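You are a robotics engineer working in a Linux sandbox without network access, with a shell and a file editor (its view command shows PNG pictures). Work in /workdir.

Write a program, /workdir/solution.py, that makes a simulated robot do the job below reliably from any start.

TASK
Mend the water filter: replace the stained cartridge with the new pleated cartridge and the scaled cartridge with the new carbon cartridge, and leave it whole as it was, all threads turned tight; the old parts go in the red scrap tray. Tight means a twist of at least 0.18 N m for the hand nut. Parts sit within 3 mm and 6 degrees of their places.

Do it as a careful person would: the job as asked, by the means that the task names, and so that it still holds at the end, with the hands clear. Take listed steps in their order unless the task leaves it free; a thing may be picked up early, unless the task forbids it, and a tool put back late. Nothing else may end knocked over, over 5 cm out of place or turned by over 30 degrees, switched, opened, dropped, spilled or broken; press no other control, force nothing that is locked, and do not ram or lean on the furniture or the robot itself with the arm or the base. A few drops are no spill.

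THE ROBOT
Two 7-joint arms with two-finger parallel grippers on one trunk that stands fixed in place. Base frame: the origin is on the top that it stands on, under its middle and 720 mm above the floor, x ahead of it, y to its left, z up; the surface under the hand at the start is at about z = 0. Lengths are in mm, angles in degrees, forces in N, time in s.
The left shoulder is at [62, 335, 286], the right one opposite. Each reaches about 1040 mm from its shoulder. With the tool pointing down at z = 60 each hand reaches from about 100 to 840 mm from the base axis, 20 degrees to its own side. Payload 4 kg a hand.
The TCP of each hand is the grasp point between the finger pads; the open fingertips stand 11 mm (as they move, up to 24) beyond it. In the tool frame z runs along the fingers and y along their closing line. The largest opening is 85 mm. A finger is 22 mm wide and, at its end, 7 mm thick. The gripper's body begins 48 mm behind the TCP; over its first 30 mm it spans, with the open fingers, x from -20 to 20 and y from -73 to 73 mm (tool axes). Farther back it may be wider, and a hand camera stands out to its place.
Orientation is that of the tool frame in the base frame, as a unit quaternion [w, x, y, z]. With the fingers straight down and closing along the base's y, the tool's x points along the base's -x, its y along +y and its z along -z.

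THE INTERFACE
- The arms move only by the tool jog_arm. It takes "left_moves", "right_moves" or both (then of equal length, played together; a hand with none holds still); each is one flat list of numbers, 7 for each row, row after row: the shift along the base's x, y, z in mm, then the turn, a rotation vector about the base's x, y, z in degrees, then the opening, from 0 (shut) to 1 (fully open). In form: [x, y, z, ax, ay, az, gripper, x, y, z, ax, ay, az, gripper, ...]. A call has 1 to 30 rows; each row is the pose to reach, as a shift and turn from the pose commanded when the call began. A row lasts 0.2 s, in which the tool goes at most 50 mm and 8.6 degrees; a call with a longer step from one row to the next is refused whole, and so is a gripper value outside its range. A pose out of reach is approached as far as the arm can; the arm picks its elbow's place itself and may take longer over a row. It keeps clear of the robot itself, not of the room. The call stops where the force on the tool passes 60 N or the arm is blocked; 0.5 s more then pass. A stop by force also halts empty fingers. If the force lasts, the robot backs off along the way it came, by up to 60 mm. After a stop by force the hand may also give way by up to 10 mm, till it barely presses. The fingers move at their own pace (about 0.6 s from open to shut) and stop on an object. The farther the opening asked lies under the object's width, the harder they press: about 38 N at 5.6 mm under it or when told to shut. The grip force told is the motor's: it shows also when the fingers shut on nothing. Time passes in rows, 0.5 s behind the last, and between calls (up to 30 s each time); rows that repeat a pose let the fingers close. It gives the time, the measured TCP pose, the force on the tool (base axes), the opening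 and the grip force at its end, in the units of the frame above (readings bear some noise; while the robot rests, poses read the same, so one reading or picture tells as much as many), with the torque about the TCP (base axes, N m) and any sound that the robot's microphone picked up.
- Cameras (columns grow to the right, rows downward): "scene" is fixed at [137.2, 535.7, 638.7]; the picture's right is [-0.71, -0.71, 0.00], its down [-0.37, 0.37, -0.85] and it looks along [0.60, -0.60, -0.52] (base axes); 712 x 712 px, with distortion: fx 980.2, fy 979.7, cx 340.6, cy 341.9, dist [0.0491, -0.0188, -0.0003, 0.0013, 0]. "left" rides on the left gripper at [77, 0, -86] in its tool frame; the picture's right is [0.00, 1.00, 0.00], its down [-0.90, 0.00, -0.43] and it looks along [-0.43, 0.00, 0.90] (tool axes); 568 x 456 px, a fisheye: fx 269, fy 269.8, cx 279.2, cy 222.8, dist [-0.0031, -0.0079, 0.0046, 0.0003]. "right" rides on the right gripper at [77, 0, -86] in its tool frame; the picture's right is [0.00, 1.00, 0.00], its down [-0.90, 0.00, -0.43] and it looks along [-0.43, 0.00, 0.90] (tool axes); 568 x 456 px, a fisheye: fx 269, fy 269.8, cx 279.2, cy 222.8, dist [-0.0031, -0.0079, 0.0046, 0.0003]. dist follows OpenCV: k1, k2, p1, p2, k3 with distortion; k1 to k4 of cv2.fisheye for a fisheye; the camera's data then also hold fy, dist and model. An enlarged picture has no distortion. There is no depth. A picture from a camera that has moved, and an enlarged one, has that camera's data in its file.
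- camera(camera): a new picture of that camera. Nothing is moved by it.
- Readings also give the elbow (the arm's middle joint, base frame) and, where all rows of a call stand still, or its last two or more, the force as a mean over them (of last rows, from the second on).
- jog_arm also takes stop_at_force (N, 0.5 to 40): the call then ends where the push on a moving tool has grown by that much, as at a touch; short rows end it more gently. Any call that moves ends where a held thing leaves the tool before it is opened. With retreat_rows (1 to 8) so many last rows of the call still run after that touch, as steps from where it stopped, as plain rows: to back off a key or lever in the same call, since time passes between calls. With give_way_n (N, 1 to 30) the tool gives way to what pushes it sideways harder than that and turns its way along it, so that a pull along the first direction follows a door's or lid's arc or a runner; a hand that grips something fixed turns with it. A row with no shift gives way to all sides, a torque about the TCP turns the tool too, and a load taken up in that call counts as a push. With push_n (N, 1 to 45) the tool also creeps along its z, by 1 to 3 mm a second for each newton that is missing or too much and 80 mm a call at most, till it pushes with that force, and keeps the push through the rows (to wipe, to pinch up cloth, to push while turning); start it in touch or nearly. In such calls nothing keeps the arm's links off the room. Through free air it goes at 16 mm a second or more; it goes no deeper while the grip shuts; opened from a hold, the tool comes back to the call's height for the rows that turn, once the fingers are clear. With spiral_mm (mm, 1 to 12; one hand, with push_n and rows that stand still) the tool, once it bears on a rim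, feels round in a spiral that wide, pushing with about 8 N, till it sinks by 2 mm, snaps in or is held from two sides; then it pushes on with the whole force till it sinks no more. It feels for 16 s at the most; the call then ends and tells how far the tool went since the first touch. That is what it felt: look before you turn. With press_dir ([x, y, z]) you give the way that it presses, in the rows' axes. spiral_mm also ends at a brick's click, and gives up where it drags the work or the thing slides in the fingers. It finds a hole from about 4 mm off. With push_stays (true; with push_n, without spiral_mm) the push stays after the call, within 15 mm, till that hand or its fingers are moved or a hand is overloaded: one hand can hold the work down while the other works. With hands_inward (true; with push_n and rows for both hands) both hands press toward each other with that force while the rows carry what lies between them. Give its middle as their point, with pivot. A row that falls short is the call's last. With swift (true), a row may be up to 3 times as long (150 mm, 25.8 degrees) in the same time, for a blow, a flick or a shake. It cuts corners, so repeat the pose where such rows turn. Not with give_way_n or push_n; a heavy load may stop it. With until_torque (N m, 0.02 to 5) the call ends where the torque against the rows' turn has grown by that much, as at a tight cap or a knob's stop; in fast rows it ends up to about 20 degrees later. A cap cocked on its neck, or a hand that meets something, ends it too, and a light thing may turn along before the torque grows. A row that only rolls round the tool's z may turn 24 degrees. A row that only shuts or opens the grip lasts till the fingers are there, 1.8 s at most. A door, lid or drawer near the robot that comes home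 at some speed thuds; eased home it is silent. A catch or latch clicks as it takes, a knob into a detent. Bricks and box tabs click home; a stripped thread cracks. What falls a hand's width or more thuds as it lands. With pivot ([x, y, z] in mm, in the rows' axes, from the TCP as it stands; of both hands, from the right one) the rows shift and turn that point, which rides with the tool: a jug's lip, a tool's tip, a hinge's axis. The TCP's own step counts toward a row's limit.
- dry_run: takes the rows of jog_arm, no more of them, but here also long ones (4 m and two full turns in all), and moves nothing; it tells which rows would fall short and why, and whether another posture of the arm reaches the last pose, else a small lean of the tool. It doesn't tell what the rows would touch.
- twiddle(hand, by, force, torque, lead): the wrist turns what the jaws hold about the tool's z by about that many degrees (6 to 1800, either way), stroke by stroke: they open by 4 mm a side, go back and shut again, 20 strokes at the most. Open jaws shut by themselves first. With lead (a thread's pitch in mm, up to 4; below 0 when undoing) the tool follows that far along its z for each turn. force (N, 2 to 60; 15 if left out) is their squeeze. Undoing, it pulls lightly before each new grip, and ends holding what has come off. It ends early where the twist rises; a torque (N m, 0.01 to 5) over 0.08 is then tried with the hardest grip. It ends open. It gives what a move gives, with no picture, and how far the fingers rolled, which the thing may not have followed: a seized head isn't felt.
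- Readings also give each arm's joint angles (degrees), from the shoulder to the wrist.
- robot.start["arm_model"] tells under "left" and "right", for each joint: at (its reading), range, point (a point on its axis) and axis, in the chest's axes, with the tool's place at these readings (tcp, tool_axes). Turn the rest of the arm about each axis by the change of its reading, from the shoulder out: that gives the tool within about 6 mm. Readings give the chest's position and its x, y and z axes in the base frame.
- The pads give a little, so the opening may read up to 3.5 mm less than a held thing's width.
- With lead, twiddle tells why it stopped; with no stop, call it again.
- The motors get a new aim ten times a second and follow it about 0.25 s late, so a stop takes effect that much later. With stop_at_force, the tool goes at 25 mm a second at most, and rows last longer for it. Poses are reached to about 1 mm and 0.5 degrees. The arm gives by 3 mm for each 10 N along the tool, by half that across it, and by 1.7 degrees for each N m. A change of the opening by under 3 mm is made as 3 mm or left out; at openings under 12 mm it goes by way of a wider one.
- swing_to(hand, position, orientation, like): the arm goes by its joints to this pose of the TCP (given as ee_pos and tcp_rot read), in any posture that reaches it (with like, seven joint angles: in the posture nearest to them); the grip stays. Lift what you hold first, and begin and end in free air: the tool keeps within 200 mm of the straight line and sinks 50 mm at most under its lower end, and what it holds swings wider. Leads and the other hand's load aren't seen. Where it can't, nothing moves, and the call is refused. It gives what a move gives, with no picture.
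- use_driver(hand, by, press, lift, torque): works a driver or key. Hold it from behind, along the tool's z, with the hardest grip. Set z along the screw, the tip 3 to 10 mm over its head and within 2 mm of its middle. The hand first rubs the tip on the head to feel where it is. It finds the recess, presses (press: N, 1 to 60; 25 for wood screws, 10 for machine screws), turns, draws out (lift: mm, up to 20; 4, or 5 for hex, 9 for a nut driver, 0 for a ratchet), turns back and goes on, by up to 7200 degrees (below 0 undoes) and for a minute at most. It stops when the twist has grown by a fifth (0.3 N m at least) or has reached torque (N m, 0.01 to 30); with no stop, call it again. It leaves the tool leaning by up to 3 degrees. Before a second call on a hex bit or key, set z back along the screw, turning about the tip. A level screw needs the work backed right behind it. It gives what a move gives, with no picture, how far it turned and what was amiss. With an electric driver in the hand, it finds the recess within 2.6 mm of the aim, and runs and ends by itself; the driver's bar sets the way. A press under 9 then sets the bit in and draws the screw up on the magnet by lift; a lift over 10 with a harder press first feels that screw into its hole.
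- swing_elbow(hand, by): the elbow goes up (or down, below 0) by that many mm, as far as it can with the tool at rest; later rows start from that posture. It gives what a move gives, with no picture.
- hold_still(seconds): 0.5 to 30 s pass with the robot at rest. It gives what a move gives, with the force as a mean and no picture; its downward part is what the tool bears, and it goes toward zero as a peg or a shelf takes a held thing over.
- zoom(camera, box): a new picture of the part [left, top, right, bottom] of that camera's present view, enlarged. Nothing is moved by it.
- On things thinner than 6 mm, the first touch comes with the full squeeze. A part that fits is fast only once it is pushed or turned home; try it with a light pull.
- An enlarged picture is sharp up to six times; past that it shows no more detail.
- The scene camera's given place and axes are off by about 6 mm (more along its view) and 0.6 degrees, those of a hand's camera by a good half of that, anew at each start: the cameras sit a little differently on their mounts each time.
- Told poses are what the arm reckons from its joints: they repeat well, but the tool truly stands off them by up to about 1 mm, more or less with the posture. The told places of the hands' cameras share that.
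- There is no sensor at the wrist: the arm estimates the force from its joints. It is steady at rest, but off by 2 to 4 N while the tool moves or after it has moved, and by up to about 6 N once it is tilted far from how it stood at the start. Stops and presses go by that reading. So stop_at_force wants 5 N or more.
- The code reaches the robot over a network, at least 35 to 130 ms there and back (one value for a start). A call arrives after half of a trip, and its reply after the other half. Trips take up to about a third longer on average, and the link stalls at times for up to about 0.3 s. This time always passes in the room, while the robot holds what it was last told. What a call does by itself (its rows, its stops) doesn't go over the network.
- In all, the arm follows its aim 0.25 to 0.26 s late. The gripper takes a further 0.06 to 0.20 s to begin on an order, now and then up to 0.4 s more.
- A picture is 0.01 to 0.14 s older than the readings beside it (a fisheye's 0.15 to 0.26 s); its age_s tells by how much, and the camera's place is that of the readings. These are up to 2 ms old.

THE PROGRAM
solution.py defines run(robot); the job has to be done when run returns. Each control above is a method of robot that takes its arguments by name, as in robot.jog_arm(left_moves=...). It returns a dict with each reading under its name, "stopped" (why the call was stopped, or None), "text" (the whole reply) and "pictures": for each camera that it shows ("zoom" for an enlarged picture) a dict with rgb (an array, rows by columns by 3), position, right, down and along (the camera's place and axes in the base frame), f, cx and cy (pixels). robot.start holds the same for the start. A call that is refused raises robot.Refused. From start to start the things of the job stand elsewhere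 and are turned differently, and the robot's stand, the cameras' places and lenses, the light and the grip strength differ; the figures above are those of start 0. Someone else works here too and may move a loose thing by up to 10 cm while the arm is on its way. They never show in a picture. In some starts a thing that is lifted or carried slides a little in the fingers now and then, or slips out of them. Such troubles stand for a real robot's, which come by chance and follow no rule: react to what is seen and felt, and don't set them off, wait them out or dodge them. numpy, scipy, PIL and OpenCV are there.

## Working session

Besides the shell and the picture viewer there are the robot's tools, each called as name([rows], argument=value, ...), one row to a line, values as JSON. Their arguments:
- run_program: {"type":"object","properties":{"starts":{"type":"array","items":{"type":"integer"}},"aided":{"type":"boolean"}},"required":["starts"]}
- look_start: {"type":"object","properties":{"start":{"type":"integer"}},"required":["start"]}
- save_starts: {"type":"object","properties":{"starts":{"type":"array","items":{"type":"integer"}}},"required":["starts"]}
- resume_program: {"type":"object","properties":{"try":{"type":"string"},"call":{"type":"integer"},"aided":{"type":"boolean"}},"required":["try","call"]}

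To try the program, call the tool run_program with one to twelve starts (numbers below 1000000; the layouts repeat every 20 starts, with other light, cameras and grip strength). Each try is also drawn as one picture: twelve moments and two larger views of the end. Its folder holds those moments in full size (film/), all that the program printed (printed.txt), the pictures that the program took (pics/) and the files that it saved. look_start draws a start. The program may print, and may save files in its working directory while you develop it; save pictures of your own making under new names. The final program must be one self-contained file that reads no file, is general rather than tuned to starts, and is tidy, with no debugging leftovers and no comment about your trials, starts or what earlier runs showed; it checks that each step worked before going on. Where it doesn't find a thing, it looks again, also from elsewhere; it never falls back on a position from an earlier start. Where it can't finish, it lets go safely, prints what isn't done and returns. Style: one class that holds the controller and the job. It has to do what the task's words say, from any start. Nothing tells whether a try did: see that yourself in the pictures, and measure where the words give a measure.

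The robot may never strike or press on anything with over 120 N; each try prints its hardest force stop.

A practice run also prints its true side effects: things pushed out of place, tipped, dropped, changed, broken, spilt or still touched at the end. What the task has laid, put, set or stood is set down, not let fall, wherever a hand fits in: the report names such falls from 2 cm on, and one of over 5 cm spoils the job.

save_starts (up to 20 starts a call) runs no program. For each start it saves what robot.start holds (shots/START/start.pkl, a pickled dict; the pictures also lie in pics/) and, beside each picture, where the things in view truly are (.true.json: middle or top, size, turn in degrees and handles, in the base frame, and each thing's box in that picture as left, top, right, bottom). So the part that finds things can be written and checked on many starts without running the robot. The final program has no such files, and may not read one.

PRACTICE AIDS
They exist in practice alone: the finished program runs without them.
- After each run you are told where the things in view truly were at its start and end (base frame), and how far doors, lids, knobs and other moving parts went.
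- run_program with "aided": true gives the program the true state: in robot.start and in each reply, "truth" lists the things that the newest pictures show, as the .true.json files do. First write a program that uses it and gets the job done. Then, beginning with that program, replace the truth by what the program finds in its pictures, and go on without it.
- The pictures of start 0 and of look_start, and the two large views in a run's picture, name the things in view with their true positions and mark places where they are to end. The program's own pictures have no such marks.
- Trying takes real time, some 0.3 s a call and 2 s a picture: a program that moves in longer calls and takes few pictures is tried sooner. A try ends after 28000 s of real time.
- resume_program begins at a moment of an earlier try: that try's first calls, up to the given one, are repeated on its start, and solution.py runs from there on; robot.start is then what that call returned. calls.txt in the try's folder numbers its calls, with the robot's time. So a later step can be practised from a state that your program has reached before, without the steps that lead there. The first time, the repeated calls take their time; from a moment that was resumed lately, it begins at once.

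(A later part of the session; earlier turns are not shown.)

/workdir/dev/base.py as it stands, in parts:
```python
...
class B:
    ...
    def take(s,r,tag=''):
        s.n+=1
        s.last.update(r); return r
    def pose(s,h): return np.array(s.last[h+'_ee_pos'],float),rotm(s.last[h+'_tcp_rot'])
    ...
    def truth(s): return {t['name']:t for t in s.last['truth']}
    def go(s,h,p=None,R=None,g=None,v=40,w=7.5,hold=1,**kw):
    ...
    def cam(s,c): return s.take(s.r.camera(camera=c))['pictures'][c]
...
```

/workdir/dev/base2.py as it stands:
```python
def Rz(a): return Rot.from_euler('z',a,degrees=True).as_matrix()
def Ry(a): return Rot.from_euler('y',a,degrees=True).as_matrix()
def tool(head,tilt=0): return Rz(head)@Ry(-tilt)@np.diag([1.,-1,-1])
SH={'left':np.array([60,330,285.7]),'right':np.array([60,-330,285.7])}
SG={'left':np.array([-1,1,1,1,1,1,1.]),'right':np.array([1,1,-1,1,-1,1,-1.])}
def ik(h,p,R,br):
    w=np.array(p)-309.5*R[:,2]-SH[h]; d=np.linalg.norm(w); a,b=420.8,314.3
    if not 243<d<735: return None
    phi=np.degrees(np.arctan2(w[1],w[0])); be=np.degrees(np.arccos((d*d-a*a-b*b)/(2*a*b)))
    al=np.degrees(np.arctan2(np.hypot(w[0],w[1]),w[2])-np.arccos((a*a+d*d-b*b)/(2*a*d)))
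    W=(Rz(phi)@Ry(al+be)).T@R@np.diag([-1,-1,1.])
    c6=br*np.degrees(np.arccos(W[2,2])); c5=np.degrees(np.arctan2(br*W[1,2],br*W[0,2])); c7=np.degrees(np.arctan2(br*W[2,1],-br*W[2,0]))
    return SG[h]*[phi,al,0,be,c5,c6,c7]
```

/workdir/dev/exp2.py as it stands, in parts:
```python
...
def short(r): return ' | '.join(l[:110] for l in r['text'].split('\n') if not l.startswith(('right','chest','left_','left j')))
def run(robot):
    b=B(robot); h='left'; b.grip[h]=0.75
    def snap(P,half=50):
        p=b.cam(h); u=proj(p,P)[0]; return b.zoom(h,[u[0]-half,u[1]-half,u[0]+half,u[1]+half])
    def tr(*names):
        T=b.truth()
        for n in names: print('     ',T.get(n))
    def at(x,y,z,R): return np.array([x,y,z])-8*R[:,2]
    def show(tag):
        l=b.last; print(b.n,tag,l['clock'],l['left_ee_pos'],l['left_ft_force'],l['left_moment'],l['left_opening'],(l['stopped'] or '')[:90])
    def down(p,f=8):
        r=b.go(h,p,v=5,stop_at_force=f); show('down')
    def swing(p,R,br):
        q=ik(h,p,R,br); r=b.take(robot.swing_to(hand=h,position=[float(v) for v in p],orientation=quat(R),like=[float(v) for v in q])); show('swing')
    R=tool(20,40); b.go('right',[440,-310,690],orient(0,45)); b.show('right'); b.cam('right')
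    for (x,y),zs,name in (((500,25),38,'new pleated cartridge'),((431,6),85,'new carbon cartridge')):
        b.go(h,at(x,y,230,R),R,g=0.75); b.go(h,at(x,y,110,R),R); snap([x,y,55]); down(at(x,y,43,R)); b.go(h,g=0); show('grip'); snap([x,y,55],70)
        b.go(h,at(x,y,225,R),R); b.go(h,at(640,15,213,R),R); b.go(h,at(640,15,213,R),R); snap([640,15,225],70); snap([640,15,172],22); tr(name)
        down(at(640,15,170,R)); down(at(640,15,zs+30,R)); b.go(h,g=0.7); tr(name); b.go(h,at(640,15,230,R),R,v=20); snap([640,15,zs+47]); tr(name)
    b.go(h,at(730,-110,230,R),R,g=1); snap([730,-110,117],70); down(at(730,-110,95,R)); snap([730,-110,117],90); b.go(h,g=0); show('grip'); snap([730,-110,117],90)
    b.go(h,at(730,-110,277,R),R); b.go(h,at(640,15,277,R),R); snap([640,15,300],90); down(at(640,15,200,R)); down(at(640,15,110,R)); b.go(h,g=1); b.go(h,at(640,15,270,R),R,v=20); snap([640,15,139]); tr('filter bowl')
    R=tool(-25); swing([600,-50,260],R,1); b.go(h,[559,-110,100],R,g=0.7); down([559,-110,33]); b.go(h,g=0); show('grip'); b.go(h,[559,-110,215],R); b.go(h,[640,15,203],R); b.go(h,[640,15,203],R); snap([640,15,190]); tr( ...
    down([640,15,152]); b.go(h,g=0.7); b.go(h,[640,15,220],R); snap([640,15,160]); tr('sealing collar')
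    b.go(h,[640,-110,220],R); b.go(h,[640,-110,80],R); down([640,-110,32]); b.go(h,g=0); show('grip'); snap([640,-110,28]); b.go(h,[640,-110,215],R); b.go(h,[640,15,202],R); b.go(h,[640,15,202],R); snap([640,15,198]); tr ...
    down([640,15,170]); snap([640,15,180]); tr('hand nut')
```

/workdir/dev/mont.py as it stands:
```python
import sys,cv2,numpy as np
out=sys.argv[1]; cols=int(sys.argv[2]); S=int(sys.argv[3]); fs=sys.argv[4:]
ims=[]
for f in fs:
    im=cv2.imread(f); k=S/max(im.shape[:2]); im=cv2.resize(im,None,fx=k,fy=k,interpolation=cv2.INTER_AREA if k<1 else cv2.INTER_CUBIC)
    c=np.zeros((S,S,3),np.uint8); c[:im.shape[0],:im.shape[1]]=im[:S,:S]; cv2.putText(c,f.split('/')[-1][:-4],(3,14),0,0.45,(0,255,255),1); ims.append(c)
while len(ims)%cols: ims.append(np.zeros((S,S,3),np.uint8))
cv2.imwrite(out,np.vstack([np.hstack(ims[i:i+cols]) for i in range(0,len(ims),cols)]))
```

resume_program(try="005_start0", call=111, aided=true)

```text
start 0: the program crashed; ended at 454 s after 78 calls; force stops 0; side effects: none; picture: runs/009_start0/film.png
truly, at the start (base frame, mm): new pleated cartridge middle [500.0, 25.0, 32.0], turned -177.0 degrees; new carbon cartridge middle [431.0, 6.0, 32.0], turned 45.0 degrees; filter bowl middle [640.0, 15.0, 85.0], turned -180.0 degrees; sealing collar middle [640.0, 15.0, 142.0], turned 180.0 degrees; hand nut middle [640.0, 15.0, 160.0], turned -180.0 degrees; stained cartridge middle [640.0, 15.0, 62.0], turned -180.0 degrees; scaled cartridge middle [640.0, 15.0, 109.0], turned -180.0 degrees; red scrap tray top [830.0, 15.0, 12.0], turned -180.0 degrees
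truly, at the end (base frame, mm): new pleated cartridge middle [640.0, 16.0, 62.0], turned -177.0 degrees; new carbon cartridge middle [639.0, 14.0, 109.0], turned 45.0 degrees; filter bowl middle [639.0, 15.0, 85.0], turned -180.0 degrees; sealing collar middle [640.0, 15.0, 143.0], turned 179.0 degrees; hand nut middle [640.0, -110.0, 18.0], turned -9.0 degrees; stained cartridge middle [806.0, 15.0, 36.0], turned 166.0 degrees; scaled cartridge middle [862.0, 15.0, 36.0], turned 166.0 degrees; red scrap tray top [830.0, 15.0, 12.0], turned 180.0 degrees; water filter foot middle [640.0, 15.0, 90.0], turned -180.0 degrees; blue work board middle [640.0, -35.0, 4.0], turned -180.0 degrees; red scrap tray middle [830.0, 15.0, 23.0], turned 180.0 degrees; water filter leaflet middle [655.0, -328.0, 133.0], turned 180.0 degrees
 much as was asked; the 
      {'name': 'filter bowl', 'centre': [639.0, 15.0, 85.0], 'size': [56.0, 55.0, 109.0], 'yaw': -180.0, 'tilt': 0, 'foot_top_z': [30.0, 139.0]}
64 swing 435.2 [600.3, -50.1, 260.2] [1.1, 1.6, 0.5] [-0.29, 0.17, -0.36] 84.8 
66 down 440.7 [559.2, -110.2, 34.4] [2.6, 2.8, -0.9] [-0.52, 0.41, 0.1] 59.9 
67 grip 442.5 [559.2, -110.2, 34.6] [2.7, 2.8, -0.8] [-0.52, 0.46, 0.09] 39.7 
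      {'name': 'sealing collar', 'centre': [640.0, 14.0, 184.0], 'size': [40.0, 40.0, 15.0], 'yaw': -180.0, 'tilt': 1, 'foot_top_z': [176.0, 192.0]}
73 down 449.8 [639.9, 14.5, 164.8] [1.4, 1.4, 1.7] [-0.15, 0.31, 0.1] 39.7 stopped in row 11 (left hand): the force on the tool changed by as much as was asked; the 
      {'name': 'sealing collar', 'centre': [640.0, 15.0, 143.0], 'size': [40.0, 40.0, 15.0], 'yaw': 179.0, 'tilt': 0, 'foot_top_z': [135.0, 150.0]}
Traceback (most recent call last):
  File "solution.py", line 81, in run
    b.go(h,[640,-110,220],R); b.go(h,[640,-110,80],R); down([640,-110,32]); b.go(h,g=0); show('grip'); snap([640,-110,28]); b.go(h,[640,-110,215],R); b.go(h,[640,15,202],R); b.go(h,[640,15,202],R); snap([640,15,198]); tr('hand nut')
    ~~~~^^^^^^^^^^^^^^^^^^^^
  File "solution.py", line 31, in go
    if 'out of reach' in r['text']: raise RuntimeError(r['text'])
                                    ^^^^^^^^^^^^^^^^^^^^^^^^^^^^^
RuntimeError: clock: 454.3
left_ee_pos: [639.3, -53.5, 219.5]
left_tcp_rot: [-0.001, 0.977, -0.215, 0.002]
left_ft_force: [1.1, 1.5, 1.5]
left_moment: [-0.3, 0.15, -0.11]
left_opening: 59.7
left_grasp_force: 0.1
left_joint angles: [33.5, 69.8, 1.8, 2.0, -1.5, 108.0, -8.5]
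left_elbow: [392.0, 116.0, 430.9]
left hand out of reach, approached as far as the arm can: row 3 (row 3: joint 4 at its end (1 is at the shoulder); short by 26.0 mm and 0.0 degrees)
right_ee_pos: [440.6, -310.1, 690.0]
right_tcp_rot: [0.38, -0.001, 0.925, 0.0]
right_ft_force: [-1.8, -1.1, -0.6]
right_moment: [0.14, -0.07, 0.21]
right_opening: 85.3
right_grasp_force: 0.1
right_joint angles: [5.1, -9.6, -0.8, 57.8, 4.0, 87.3, 175.6]
right_elbow: [-10.1, -341.7, 701.0]
left joints allow a turn about the tool's z of: [180.0, -160.0]
chest position: [-0.0, -0.1, 285.6]
chest axes: [[1.0, 0.0, 0.0], [0.0, 1.0, 0.0], [0.0, 0.0, 1.0]]
```

```bash
cd /workdir; cut -c1-200 runs/009_start0/printed.txt | head -32; tail -3 runs/009_start0/calls.txt; python3 dev/mont.py tmp/a.png 6 320 $(ls runs/009_start0/pics/*zoom.png)
```

```text
1  t 349.2 p [440.0, -310.1, 690.5] q [0.38, -0.001, 0.925, 0.0] F [-2.1, -0.9, -1.0] M [0.12, -0.17, 0.14] op 85.3 0.1 J [5.1, -9.6, -0.8, 57.8, 4.0, 87.3, 175.6] stop None
7 down 356.1 [495.3, 23.2, 49.7] [1.7, 4.7, 1.9] [-0.68, 0.45, -0.37] 64.0 
8 grip 357.4 [495.2, 23.1, 49.6] [1.5, 4.5, 2.4] [-0.67, 0.45, -0.37] 40.8 
      {'name': 'new pleated cartridge', 'centre': [639.0, 15.0, 202.0], 'size': [42.0, 42.0, 47.0], 'yaw': -177.0, 'tilt': 0, 'foot_top_z': [178.0, 226.0]}
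18 down 364.6 [635.1, 13.4, 176.1] [1.5, 1.8, -0.8] [-0.46, 0.11, -0.09] 40.8 
19 down 369.6 [635.4, 13.7, 79.5] [1.6, 3.9, 0.7] [-0.32, 0.19, -0.23] 40.8 stopped in row 22 (left hand): the force on the tool changed by as much as was asked; the 
      {'name': 'new pleated cartridge', 'centre': [640.0, 16.0, 62.0], 'size': [42.0, 42.0, 47.0], 'yaw': -177.0, 'tilt': 0, 'foot_top_z': [38.0, 85.0]}
      {'name': 'new pleated cartridge', 'centre': [640.0, 16.0, 62.0], 'size': [42.0, 42.0, 47.0], 'yaw': -177.0, 'tilt': 0, 'foot_top_z': [38.0, 85.0]}
28 down 380.5 [426.6, 4.4, 49.8] [2.1, 0.8, 0.8] [-0.16, 0.29, 0.07] 63.7 
29 grip 381.8 [426.5, 4.3, 49.8] [1.8, 1.1, 1.3] [-0.18, 0.33, 0.07] 41.6 
      {'name': 'new carbon cartridge', 'centre': [640.0, 15.0, 201.0], 'size': [42.0, 42.0, 47.0], 'yaw': 45.0, 'tilt': 0, 'foot_top_z': [177.0, 224.0]}
39 down 389.4 [634.9, 13.7, 176.3] [2.6, 2.3, 0.6] [-0.36, 0.32, -0.09] 41.6 
40 down 392.7 [635.2, 12.9, 126.5] [3.2, 2.6, 2.9] [-0.31, 0.62, -0.33] 41.6 stopped in row 13 (left hand): the force on the tool changed by as much as was asked; the 
      {'name': 'new carbon cartridge', 'centre': [639.0, 14.0, 109.0], 'size': [42.0, 42.0, 47.0], 'yaw': 45.0, 'tilt': 0, 'foot_top_z': [85.0, 132.0]}
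      {'name': 'new carbon cartridge', 'centre': [639.0, 14.0, 109.0], 'size': [42.0, 42.0, 47.0], 'yaw': 45.0, 'tilt': 0, 'foot_top_z': [85.0, 132.0]}
48 down 404.2 [725.4, -111.5, 100.9] [2.2, 3.5, 1.8] [-0.45, 0.48, -0.36] 85.3 
51 grip 406.1 [725.2, -111.8, 101.3] [1.9, 3.4, 1.4] [-0.46, 0.44, -0.36] 55.9 
58 down 414.5 [635.7, 12.0, 205.6] [1.7, 2.2, -1.0] [-0.2, 0.33, -0.13] 55.9 
59 down 418.9 [635.4, 13.3, 123.3] [2.4, 2.9, 0.8] [-0.29, 0.27, -0.4] 55.9 stopped in row 19 (left hand): the force on the tool changed by as much as was asked; the 
      {'name': 'filter bowl', 'centre': [639.0, 15.0, 85.0], 'size': [56.0, 55.0, 109.0], 'yaw': -180.0, 'tilt': 0, 'foot_top_z': [30.0, 139.0]}
64 swing 435.2 [600.3, -50.1, 260.2] [1.1, 1.6, 0.5] [-0.29, 0.17, -0.36] 84.8 
66 down 440.7 [559.2, -110.2, 34.4] [2.6, 2.8, -0.9] [-0.52, 0.41, 0.1] 59.9 
67 grip 442.5 [559.2, -110.2, 34.6] [2.7, 2.8, -0.8] [-0.52, 0.46, 0.09] 39.7 
      {'name': 'sealing collar', 'centre': [640.0, 14.0, 184.0], 'size': [40.0, 40.0, 15.0], 'yaw': -180.0, 'tilt': 1, 'foot_top_z': [176.0, 192.0]}
73 down 449.8 [639.9, 14.5, 164.8] [1.4, 1.4, 1.7] [-0.15, 0.31, 0.1] 39.7 stopped in row 11 (left hand): the force on the tool changed by as much as was asked; the 
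      {'name': 'sealing collar', 'centre': [640.0, 15.0, 143.0], 'size': [40.0, 40.0, 15.0], 'yaw': 179.0, 'tilt': 0, 'foot_top_z': [135.0, 150.0]}
Traceback (most recent call last):
  File "solution.py", line 81, in run
187 452.3 s camera
188 452.4 s zoom
189 454.3 s jog_arm
```

View /workdir/tmp/a.png

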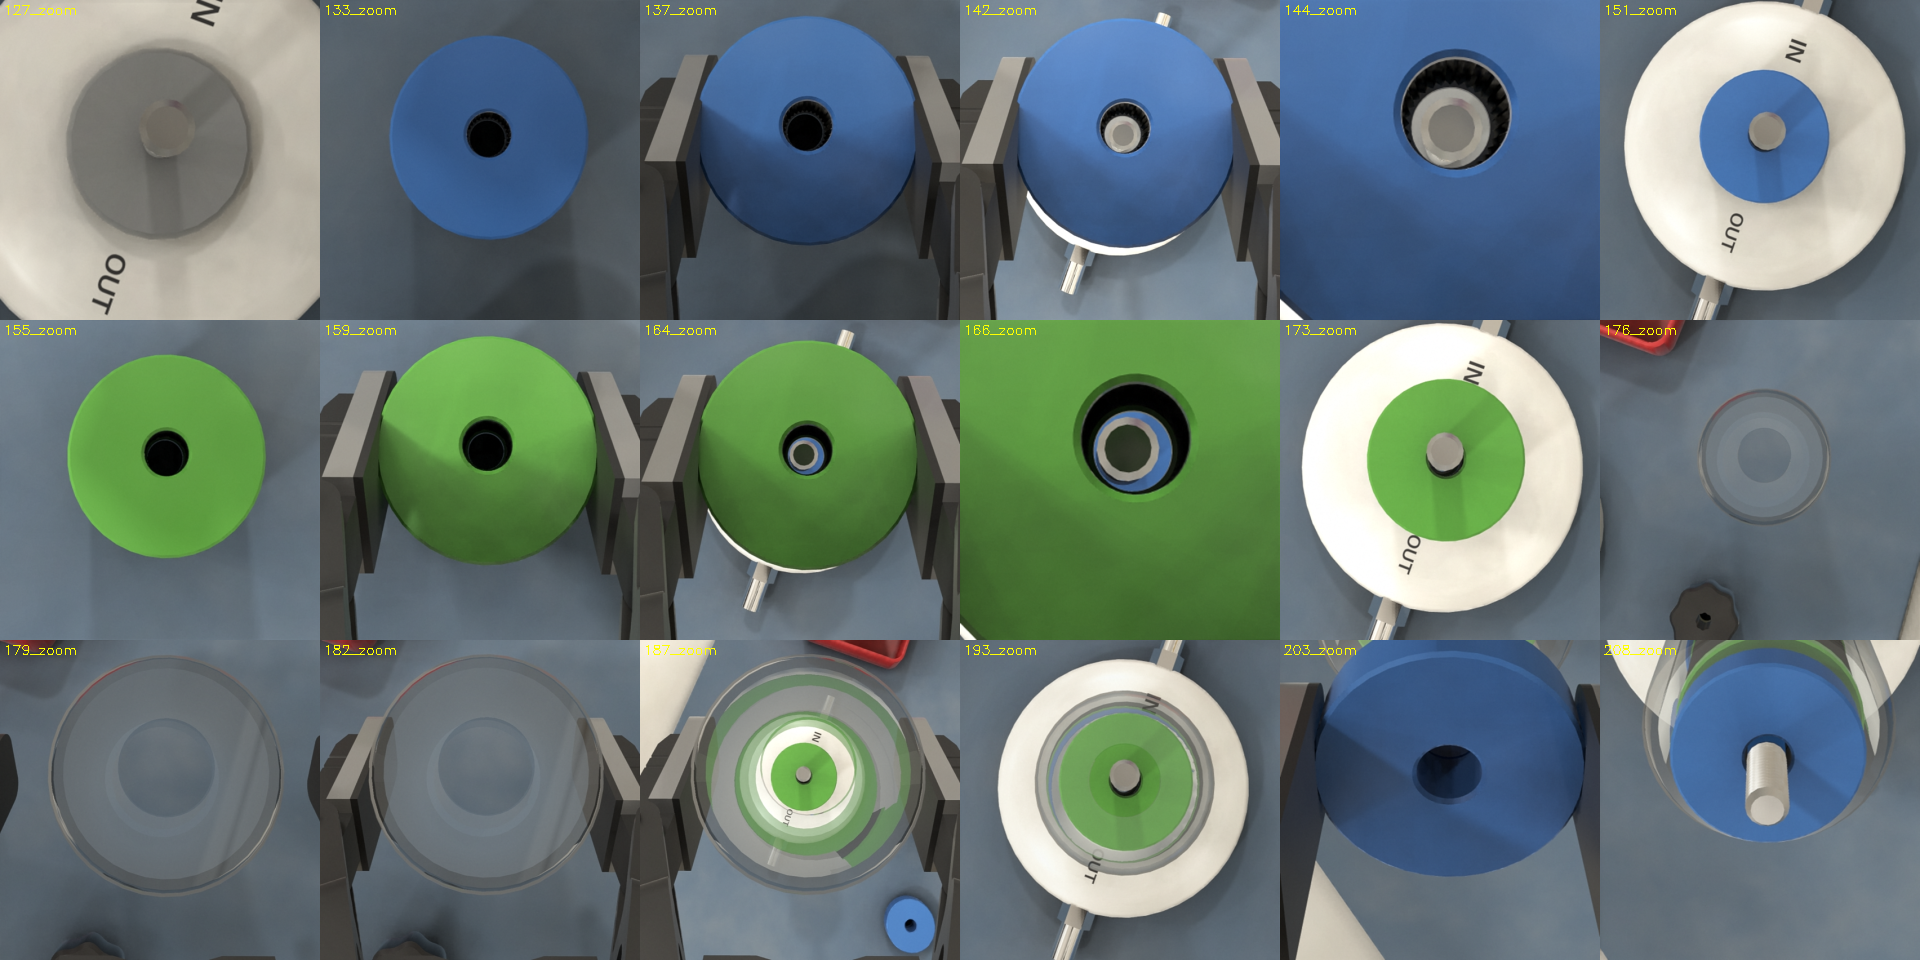

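```bash
cd /workdir; python3 - <<'E'
s=open('dev/exp2.py').read()
a=s.index("    R=tool(20,40)")
s=s[:a]+'''    R=tool(-25); b.grip[h]=0.7
    b.go(h,[600,-70,215],R); b.go(h,[630,-100,80],R); b.go(h,[640,-110,50],R); b.go(h,[640,-110,50],R); snap([640,-110,28]); down([640,-110,31]); b.go(h,g=0); show('grip'); snap([640,-110,28]); b.go(h,[630,-100,80],R); b.go(h,[600,-60,215],R); b.go(h,[640,15,202],R); b.go(h,[640,15,202],R); snap([640,15,198]); tr('hand nut')
    down([640,15,170]); snap([640,15,180]); tr('hand nut')
    t=time.time()
    for i in range(4):
        r=b.take(robot.twiddle(hand=h,by=1080,force=15,lead=1.25,torque=0.3)); print(short(r)); show('tw'); b.cam(h); tr('hand nut'); print(time.time()-t)
        if 'stopped' in r['text']: break
    b.go(h,[640,15,230],R,g=0.7); snap([640,15,170]); tr('hand nut')
'''
open('dev/exp3.py','w').write(s)
E
cat dev/base.py dev/base2.py dev/exp3.py > solution.py
```

```text
(no output)
```

resume_program(try="009_start0", call=188, aided=true)

```text
start 0: the program ran to its end; ended at 470 s after 24 calls; force stops 0; side effects: none; picture: runs/010_start0/film.png
truly, at the start (base frame, mm): new pleated cartridge middle [500.0, 25.0, 32.0], turned -177.0 degrees; new carbon cartridge middle [431.0, 6.0, 32.0], turned 45.0 degrees; filter bowl middle [640.0, 15.0, 85.0], turned -180.0 degrees; sealing collar middle [640.0, 15.0, 142.0], turned 180.0 degrees; hand nut middle [640.0, 15.0, 160.0], turned -180.0 degrees; stained cartridge middle [640.0, 15.0, 62.0], turned -180.0 degrees; scaled cartridge middle [640.0, 15.0, 109.0], turned -180.0 degrees; red scrap tray top [830.0, 15.0, 12.0], turned -180.0 degrees
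truly, at the end (base frame, mm): new pleated cartridge middle [640.0, 16.0, 62.0], turned -177.0 degrees; new carbon cartridge middle [639.0, 14.0, 109.0], turned 45.0 degrees; filter bowl middle [639.0, 15.0, 85.0], turned -180.0 degrees; sealing collar middle [640.0, 15.0, 143.0], turned 179.0 degrees; hand nut middle [582.0, -69.0, 18.0], turned -10.0 degrees; stained cartridge middle [790.0, 15.0, 36.0], turned 166.0 degrees; scaled cartridge middle [834.0, 14.0, 33.0], turned 91.0 degrees; red scrap tray top [826.0, 15.0, 12.0], turned -180.0 degrees; water filter foot middle [640.0, 15.0, 90.0], turned -180.0 degrees; blue work board middle [640.0, -35.0, 4.0], turned -180.0 degrees; red scrap tray middle [826.0, 15.0, 23.0], turned -180.0 degrees; water filter leaflet middle [655.0, -328.0, 133.0], turned 180.0 degrees
7 down 459.0 [640.7, -109.7, 31.2] [3.0, 1.5, 2.3] [-0.38, 0.42, -0.21] 59.7 
8 grip 460.4 [640.7, -109.9, 32.0] [3.3, 1.7, 3.0] [-0.12, 0.4, -0.12] 0.0 
      {'name': 'hand nut', 'centre': [582.0, -69.0, 18.0], 'size': [36.0, 36.0, 20.0], 'yaw': -10.0, 'tilt': 0, 'foot_top_z': [8.0, 28.0]}
17 down 467.0 [640.3, 14.5, 196.1] [1.4, 1.4, 2.4] [-0.04, 0.33, 0.07] 0.0 stopped in row 4 (left hand): the force on the tool changed by as much as was asked; the c
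      {'name': 'hand nut', 'centre': [582.0, -69.0, 18.0], 'size': [36.0, 36.0, 20.0], 'yaw': -10.0, 'tilt': 0, 'foot_top_z': [8.0, 28.0]}
clock: 469.2 | fingers rolled: 0.0 | strokes: 0 | stopped: the jaws are shut, and hold nothing
20 tw 469.2 [640.4, 14.5, 196.1] [1.8, 1.2, 1.9] [-0.02, 0.33, 0.07] 0.0 the jaws are shut, and hold nothing
      {'name': 'hand nut', 'centre': [582.0, -69.0, 18.0], 'size': [36.0, 36.0, 20.0], 'yaw': -10.0, 'tilt': 0, 'foot_top_z': [8.0, 28.0]}
10.293192386627197
      {'name': 'hand nut', 'centre': [582.0, -69.0, 18.0], 'size': [36.0, 36.0, 20.0], 'yaw': -10.0, 'tilt': 0, 'foot_top_z': [8.0, 28.0]}
```

```bash
cd /workdir; cut -c1-300 runs/010_start0/printed.txt | head -32; tail -n +189 runs/010_start0/calls.txt
```

```text
7 down 459.0 [640.7, -109.7, 31.2] [3.0, 1.5, 2.3] [-0.38, 0.42, -0.21] 59.7 
8 grip 460.4 [640.7, -109.9, 32.0] [3.3, 1.7, 3.0] [-0.12, 0.4, -0.12] 0.0 
      {'name': 'hand nut', 'centre': [582.0, -69.0, 18.0], 'size': [36.0, 36.0, 20.0], 'yaw': -10.0, 'tilt': 0, 'foot_top_z': [8.0, 28.0]}
17 down 467.0 [640.3, 14.5, 196.1] [1.4, 1.4, 2.4] [-0.04, 0.33, 0.07] 0.0 stopped in row 4 (left hand): the force on the tool changed by as much as was asked; the c
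      {'name': 'hand nut', 'centre': [582.0, -69.0, 18.0], 'size': [36.0, 36.0, 20.0], 'yaw': -10.0, 'tilt': 0, 'foot_top_z': [8.0, 28.0]}
clock: 469.2 | fingers rolled: 0.0 | strokes: 0 | stopped: the jaws are shut, and hold nothing
20 tw 469.2 [640.4, 14.5, 196.1] [1.8, 1.2, 1.9] [-0.02, 0.33, 0.07] 0.0 the jaws are shut, and hold nothing
      {'name': 'hand nut', 'centre': [582.0, -69.0, 18.0], 'size': [36.0, 36.0, 20.0], 'yaw': -10.0, 'tilt': 0, 'foot_top_z': [8.0, 28.0]}
10.293192386627197
      {'name': 'hand nut', 'centre': [582.0, -69.0, 18.0], 'size': [36.0, 36.0, 20.0], 'yaw': -10.0, 'tilt': 0, 'foot_top_z': [8.0, 28.0]}
189 453.7 s jog_arm
190 455.3 s jog_arm
191 456.4 s jog_arm
192 457.4 s jog_arm
193 457.4 s camera
194 457.5 s zoom
195 459.0 s jog_arm
196 460.4 s jog_arm
197 460.4 s camera
198 460.5 s zoom
199 461.5 s jog_arm
200 463.2 s jog_arm
201 464.6 s jog_arm
202 465.5 s jog_arm
203 465.6 s camera
204 465.6 s zoom
205 467.0 s jog_arm
206 467.1 s camera
207 467.1 s zoom
208 469.2 s twiddle
209 469.3 s camera
210 470.4 s jog_arm
211 470.4 s camera
212 470.5 s zoom
```

```bash
cd /workdir; ls runs/010_start0/pics runs/010_start0/film; python3 dev/mont.py tmp/a.png 4 480 $(ls runs/010_start0/pics/*left.png | head -4) $(ls runs/010_start0/film/*.png | tail -8)
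```

```text
runs/010_start0/film:
00_347s.png
01_370s.png
02_370s.png
03_389s.png
04_389s.png
05_410s.png
06_410s.png
07_435s.png
08_435s.png
09_459s.png
10_459s.png
11_470s.png

runs/010_start0/pics:
209_zoom.json
209_zoom.png
214_left.json
214_left.png
215_zoom.json
215_zoom.png
219_left.json
219_left.png
220_zoom.json
220_zoom.png
225_left.json
225_left.png
226_zoom.json
226_zoom.png
228_left.json
228_left.png
229_zoom.json
229_zoom.png
231_left.json
231_left.png
233_left.json
233_left.png
234_zoom.json
234_zoom.png
```

View /workdir/tmp/a.png

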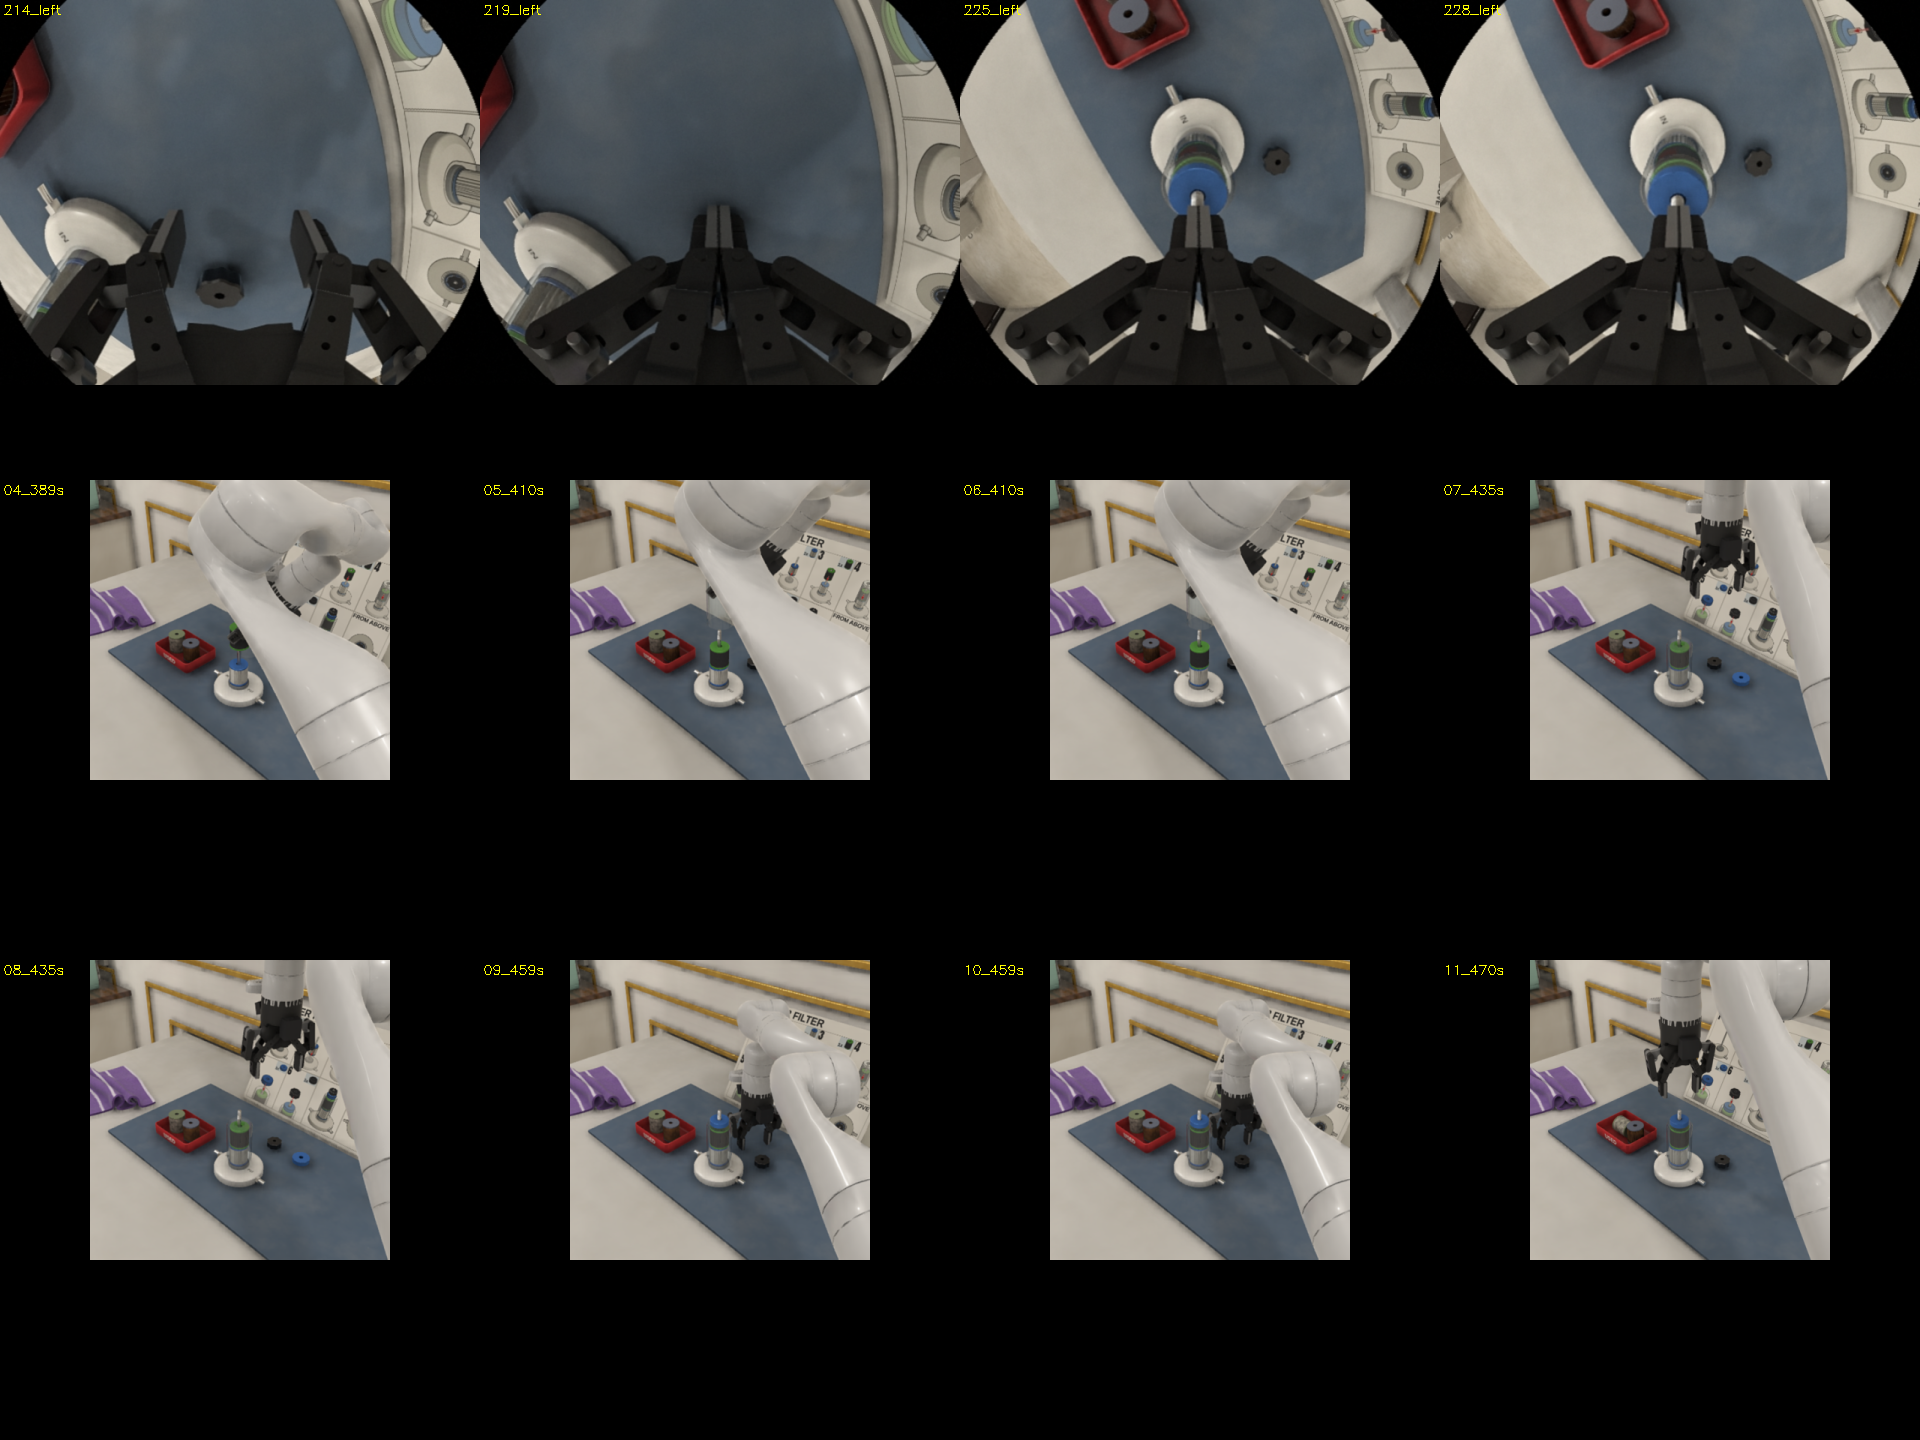

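```bash
cd /workdir; python3 - <<'E'
s=open('dev/exp2.py').read()
a=s.index("    R=tool(20,40)")
s=s[:a]+'''    R=tool(-25); b.grip[h]=0.7
    def st(tag):
        b.cam('scene'); T=b.truth(); print(tag,b.last['clock'],[(n[:7],T[n].get('centre'),T[n].get('tilt')) for n in ('hand nut','scaled cartridge','stained cartridge','red scrap tray') if n in T])
    st('0'); b.go(h,[600,-70,215],R); st('1'); b.go(h,[630,-100,80],R); st('2'); b.go(h,[640,-110,50],R); st('3'); b.go(h,[640,-110,50],R); down([640,-110,31]); st('4'); b.go(h,g=0); st('5'); b.go(h,[630,-100,80],R); st('6'); b.go(h,[600,-60,215],R,g=0.7); st('7')
    x,y,_=b.truth()['hand nut']['centre']; R=tool(-40)
    b.go(h,[x,y,60],R); st('8'); x,y,_=b.truth()['hand nut']['centre'];  b.go(h,[x,y,60],R); down([x,y,31.5]); b.go(h,g=0); show('grip'); snap([x,y,28]); b.go(h,[x,y,215],R); st('9');  b.go(h,[640,15,202],R); b.go(h,[640,15,202],R); snap([640,15,198]); tr('hand nut')
    down([640,15,170]); snap([640,15,180]); tr('hand nut')
    t=time.time()
    for i in range(4):
        r=b.take(robot.twiddle(hand=h,by=1080,force=15,lead=1.25,torque=0.3)); print(short(r)); show('tw'); b.cam(h); tr('hand nut'); print(time.time()-t)
        if 'stopped' in r['text']: break
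    b.go(h,[640,15,230],R,g=0.7); snap([640,15,170]); tr('hand nut')
'''
open('dev/exp3.py','w').write(s)
E
cat dev/base.py dev/base2.py dev/exp3.py > solution.py
```

```text
(no output)
```

resume_program(try="009_start0", call=188, aided=true)

```text
start 0: the program ran to its end; ended at 666 s after 41 calls; force stops 0; side effects: none; picture: runs/011_start0/film.png
truly, at the start (base frame, mm): new pleated cartridge middle [500.0, 25.0, 32.0], turned -177.0 degrees; new carbon cartridge middle [431.0, 6.0, 32.0], turned 45.0 degrees; filter bowl middle [640.0, 15.0, 85.0], turned -180.0 degrees; sealing collar middle [640.0, 15.0, 142.0], turned 180.0 degrees; hand nut middle [640.0, 15.0, 160.0], turned -180.0 degrees; stained cartridge middle [640.0, 15.0, 62.0], turned -180.0 degrees; scaled cartridge middle [640.0, 15.0, 109.0], turned -180.0 degrees; red scrap tray top [830.0, 15.0, 12.0], turned -180.0 degrees
truly, at the end (base frame, mm): new pleated cartridge middle [641.0, 16.0, 62.0], turned -177.0 degrees; new carbon cartridge middle [640.0, 15.0, 109.0], turned 44.0 degrees; filter bowl middle [639.0, 15.0, 84.0], turned -180.0 degrees; sealing collar middle [640.0, 15.0, 142.0], turned 179.0 degrees; hand nut middle [640.0, 15.0, 160.0], turned -43.0 degrees; stained cartridge middle [806.0, 15.0, 36.0], turned 166.0 degrees; scaled cartridge middle [862.0, 15.0, 36.0], turned 166.0 degrees; red scrap tray top [830.0, 15.0, 12.0], turned 180.0 degrees; water filter foot middle [640.0, 15.0, 90.0], turned -180.0 degrees; blue work board middle [640.0, -35.0, 4.0], turned 180.0 degrees; red scrap tray middle [830.0, 15.0, 23.0], turned 180.0 degrees; water filter leaflet middle [655.0, -328.0, 133.0], turned 180.0 degrees
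hand nu', [582.0, -69.0, 18.0], 0), ('scaled ', [862.0, 15.0, 36.0], 0), ('stained', [806.0, 15.0, 36.0], 0), ('red scr', [830.0, 15.0, 23.0], 0)]
6 462.2 [('hand nu', [582.0, -69.0, 18.0], 0), ('scaled ', [862.0, 15.0, 36.0], 0), ('stained', [806.0, 15.0, 36.0], 0), ('red scr', [830.0, 15.0, 23.0], 0)]
7 463.9 [('hand nu', [582.0, -69.0, 18.0], 0), ('scaled ', [862.0, 15.0, 36.0], 0), ('stained', [806.0, 15.0, 36.0], 0), ('red scr', [830.0, 15.0, 23.0], 0)]
8 465.6 [('hand nu', [582.0, -69.0, 18.0], 0), ('scaled ', [862.0, 15.0, 36.0], 0), ('stained', [806.0, 15.0, 36.0], 0), ('red scr', [830.0, 15.0, 23.0], 0)]
20 down 468.5 [581.4, -69.8, 31.3] [2.9, 1.7, -0.6] [-0.39, 0.44, 0.09] 59.9 
21 grip 470.2 [581.5, -69.9, 31.6] [2.9, 1.5, -0.2] [-0.39, 0.39, 0.08] 35.9 
9 472.0 [('hand nu', [582.0, -69.0, 201.0], 1), ('scaled ', [862.0, 15.0, 36.0], 0), ('stained', [806.0, 15.0, 36.0], 0), ('red scr', [830.0, 15.0, 23.0], 0)]
      {'name': 'hand nut', 'centre': [640.0, 15.0, 188.0], 'size': [36.0, 36.0, 20.0], 'yaw': -9.0, 'tilt': 1, 'foot_top_z': [178.0, 198.0]}
30 down 476.5 [639.9, 15.1, 181.0] [2.5, 1.9, 1.6] [-0.43, 0.52, -0.01] 35.9 stopped in row 7 (left hand): the force on the tool changed by as much as was asked; the c
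      {'name': 'hand nut', 'centre': [640.0, 15.0, 167.0], 'size': [36.0, 36.0, 20.0], 'yaw': -9.0, 'tilt': 0, 'foot_top_z': [157.0, 177.0]}
clock: 540.0 | fingers rolled: 880.0 | strokes: 6
33 tw 540.0 [639.6, 15.3, 177.8] [1.7, 1.0, 0.7] [-0.29, 0.19, 0.13] 53.7 
      {'name': 'hand nut', 'centre': [640.0, 15.0, 164.0], 'size': [36.0, 36.0, 20.0], 'yaw': -168.0, 'tilt': 0, 'foot_top_z': [154.0, 174.0]}
132.52121925354004
clock: 612.5 | fingers rolled: 900.0 | strokes: 6
35 tw 612.5 [640.1, 14.9, 175.3] [2.8, 1.0, 0.2] [-0.13, 0.52, -0.16] 53.7 
      {'name': 'hand nut', 'centre': [640.0, 15.0, 161.0], 'size': [36.0, 36.0, 20.0], 'yaw': 12.0, 'tilt': 0, 'foot_top_z': [151.0, 171.0]}
257.0384752750397
clock: 664.3 | fingers rolled: 398.0 | strokes: 5 | stopped: the twist at the wrist rose to the torque asked for
37 tw 664.3 [639.9, 15.6, 174.1] [2.0, 1.2, 1.4] [-0.32, 0.29, -0.08] 53.7 the twist at the wrist rose to the torque asked for
      {'name': 'hand nut', 'centre': [640.0, 15.0, 160.0], 'size': [36.0, 36.0, 20.0], 'yaw': -43.0, 'tilt': 0, 'foot_top_z': [150.0, 169.0]}
345.3569839000702
      {'name': 'hand nut', 'centre': [640.0, 15.0, 160.0], 'size': [36.0, 36.0, 20.0], 'yaw': -43.0, 'tilt': 0, 'foot_top_z': [150.0, 169.0]}
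```

```bash
cd /workdir; cut -c1-300 runs/011_start0/printed.txt | head -12; tail -n +205 runs/011_start0/calls.txt | grep -v -e camera -e zoom
```

```text
0 452.4 [('hand nu', [640.0, -110.0, 18.0], 0), ('scaled ', [862.0, 15.0, 36.0], 0), ('stained', [806.0, 15.0, 36.0], 0), ('red scr', [830.0, 15.0, 23.0], 0)]
1 453.8 [('hand nu', [640.0, -110.0, 18.0], 0), ('scaled ', [862.0, 15.0, 36.0], 0), ('stained', [806.0, 15.0, 36.0], 0), ('red scr', [830.0, 15.0, 23.0], 0)]
2 455.6 [('hand nu', [582.0, -69.0, 18.0], 0), ('scaled ', [862.0, 15.0, 36.0], 0), ('stained', [806.0, 15.0, 36.0], 0), ('red scr', [830.0, 15.0, 23.0], 0)]
3 456.8 [('hand nu', [582.0, -69.0, 18.0], 0), ('scaled ', [862.0, 15.0, 36.0], 0), ('stained', [806.0, 15.0, 36.0], 0), ('red scr', [830.0, 15.0, 23.0], 0)]
9 down 459.4 [639.6, -109.8, 30.1] [2.9, 1.9, 1.4] [-0.4, 0.43, -0.05] 59.7 
4 459.4 [('hand nu', [582.0, -69.0, 18.0], 0), ('scaled ', [862.0, 15.0, 36.0], 0), ('stained', [806.0, 15.0, 36.0], 0), ('red scr', [830.0, 15.0, 23.0], 0)]
5 461.0 [('hand nu', [582.0, -69.0, 18.0], 0), ('scaled ', [862.0, 15.0, 36.0], 0), ('stained', [806.0, 15.0, 36.0], 0), ('red scr', [830.0, 15.0, 23.0], 0)]
6 462.2 [('hand nu', [582.0, -69.0, 18.0], 0), ('scaled ', [862.0, 15.0, 36.0], 0), ('stained', [806.0, 15.0, 36.0], 0), ('red scr', [830.0, 15.0, 23.0], 0)]
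7 463.9 [('hand nu', [582.0, -69.0, 18.0], 0), ('scaled ', [862.0, 15.0, 36.0], 0), ('stained', [806.0, 15.0, 36.0], 0), ('red scr', [830.0, 15.0, 23.0], 0)]
8 465.6 [('hand nu', [582.0, -69.0, 18.0], 0), ('scaled ', [862.0, 15.0, 36.0], 0), ('stained', [806.0, 15.0, 36.0], 0), ('red scr', [830.0, 15.0, 23.0], 0)]
20 down 468.5 [581.4, -69.8, 31.3] [2.9, 1.7, -0.6] [-0.39, 0.44, 0.09] 59.9 
21 grip 470.2 [581.5, -69.9, 31.6] [2.9, 1.5, -0.2] [-0.39, 0.39, 0.08] 35.9 
205 465.6 s jog_arm
207 466.6 s jog_arm
208 468.5 s jog_arm
209 470.2 s jog_arm
212 472.0 s jog_arm
214 473.4 s jog_arm
215 474.4 s jog_arm
218 476.5 s jog_arm
221 540.0 s twiddle
223 612.5 s twiddle
225 664.3 s twiddle
227 665.9 s jog_arm
```

```bash
cd /workdir; python3 - <<'E'
s=open('dev/exp2.py').read()
a=s.index("    R=tool(20,40)")
s=s[:a]+'''    def roll(deg,step,g,**kw):
        n=int(np.ceil(abs(deg)/step)); rows=[]
        for i in list(range(1,n+1))+[n]*2: rows+=[0,0,0,0,0,deg*i/n,g]
        r=b.take(robot.jog_arm(left_moves=rows,**kw)); l=b.last; R=b.pose(h)[1]
        y=b.truth().get('hand nut',{})
        print('roll',deg,l['clock'],'hd %.1f'%np.degrees(np.arctan2(R[1,0],R[0,0])),l['left_ee_pos'],l['left_ft_force'],l['left_moment'],l['left_opening'],'J',l['left_joint angles'][2],l['left_joint angles'][6],y.get('yaw'),y.get('foot_top_z'),short(r)[14:])
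    p,R=b.pose(h); print(short(b.last)); b.cam(h)
    b.go(h,[640,15,174],tool(-43+22.5),g=0.62); snap([640,15,170]); roll(0.01,1,0.62)
    b.go(h,g=0); roll(0.01,1,0); snap([640,15,170])
    for i in range(5): roll(4,2,0)
    for i in range(4): roll(12,6,0)
    for i in range(6): roll(-12,6,0)
    for i in range(10): roll(-4,2,0)
    b.go(h,g=0.62); roll(0.01,1,0.62)
'''
open('dev/exp3.py','w').write(s)
E
cat dev/base.py dev/base2.py dev/exp3.py > solution.py
```

```text
(no output)
```

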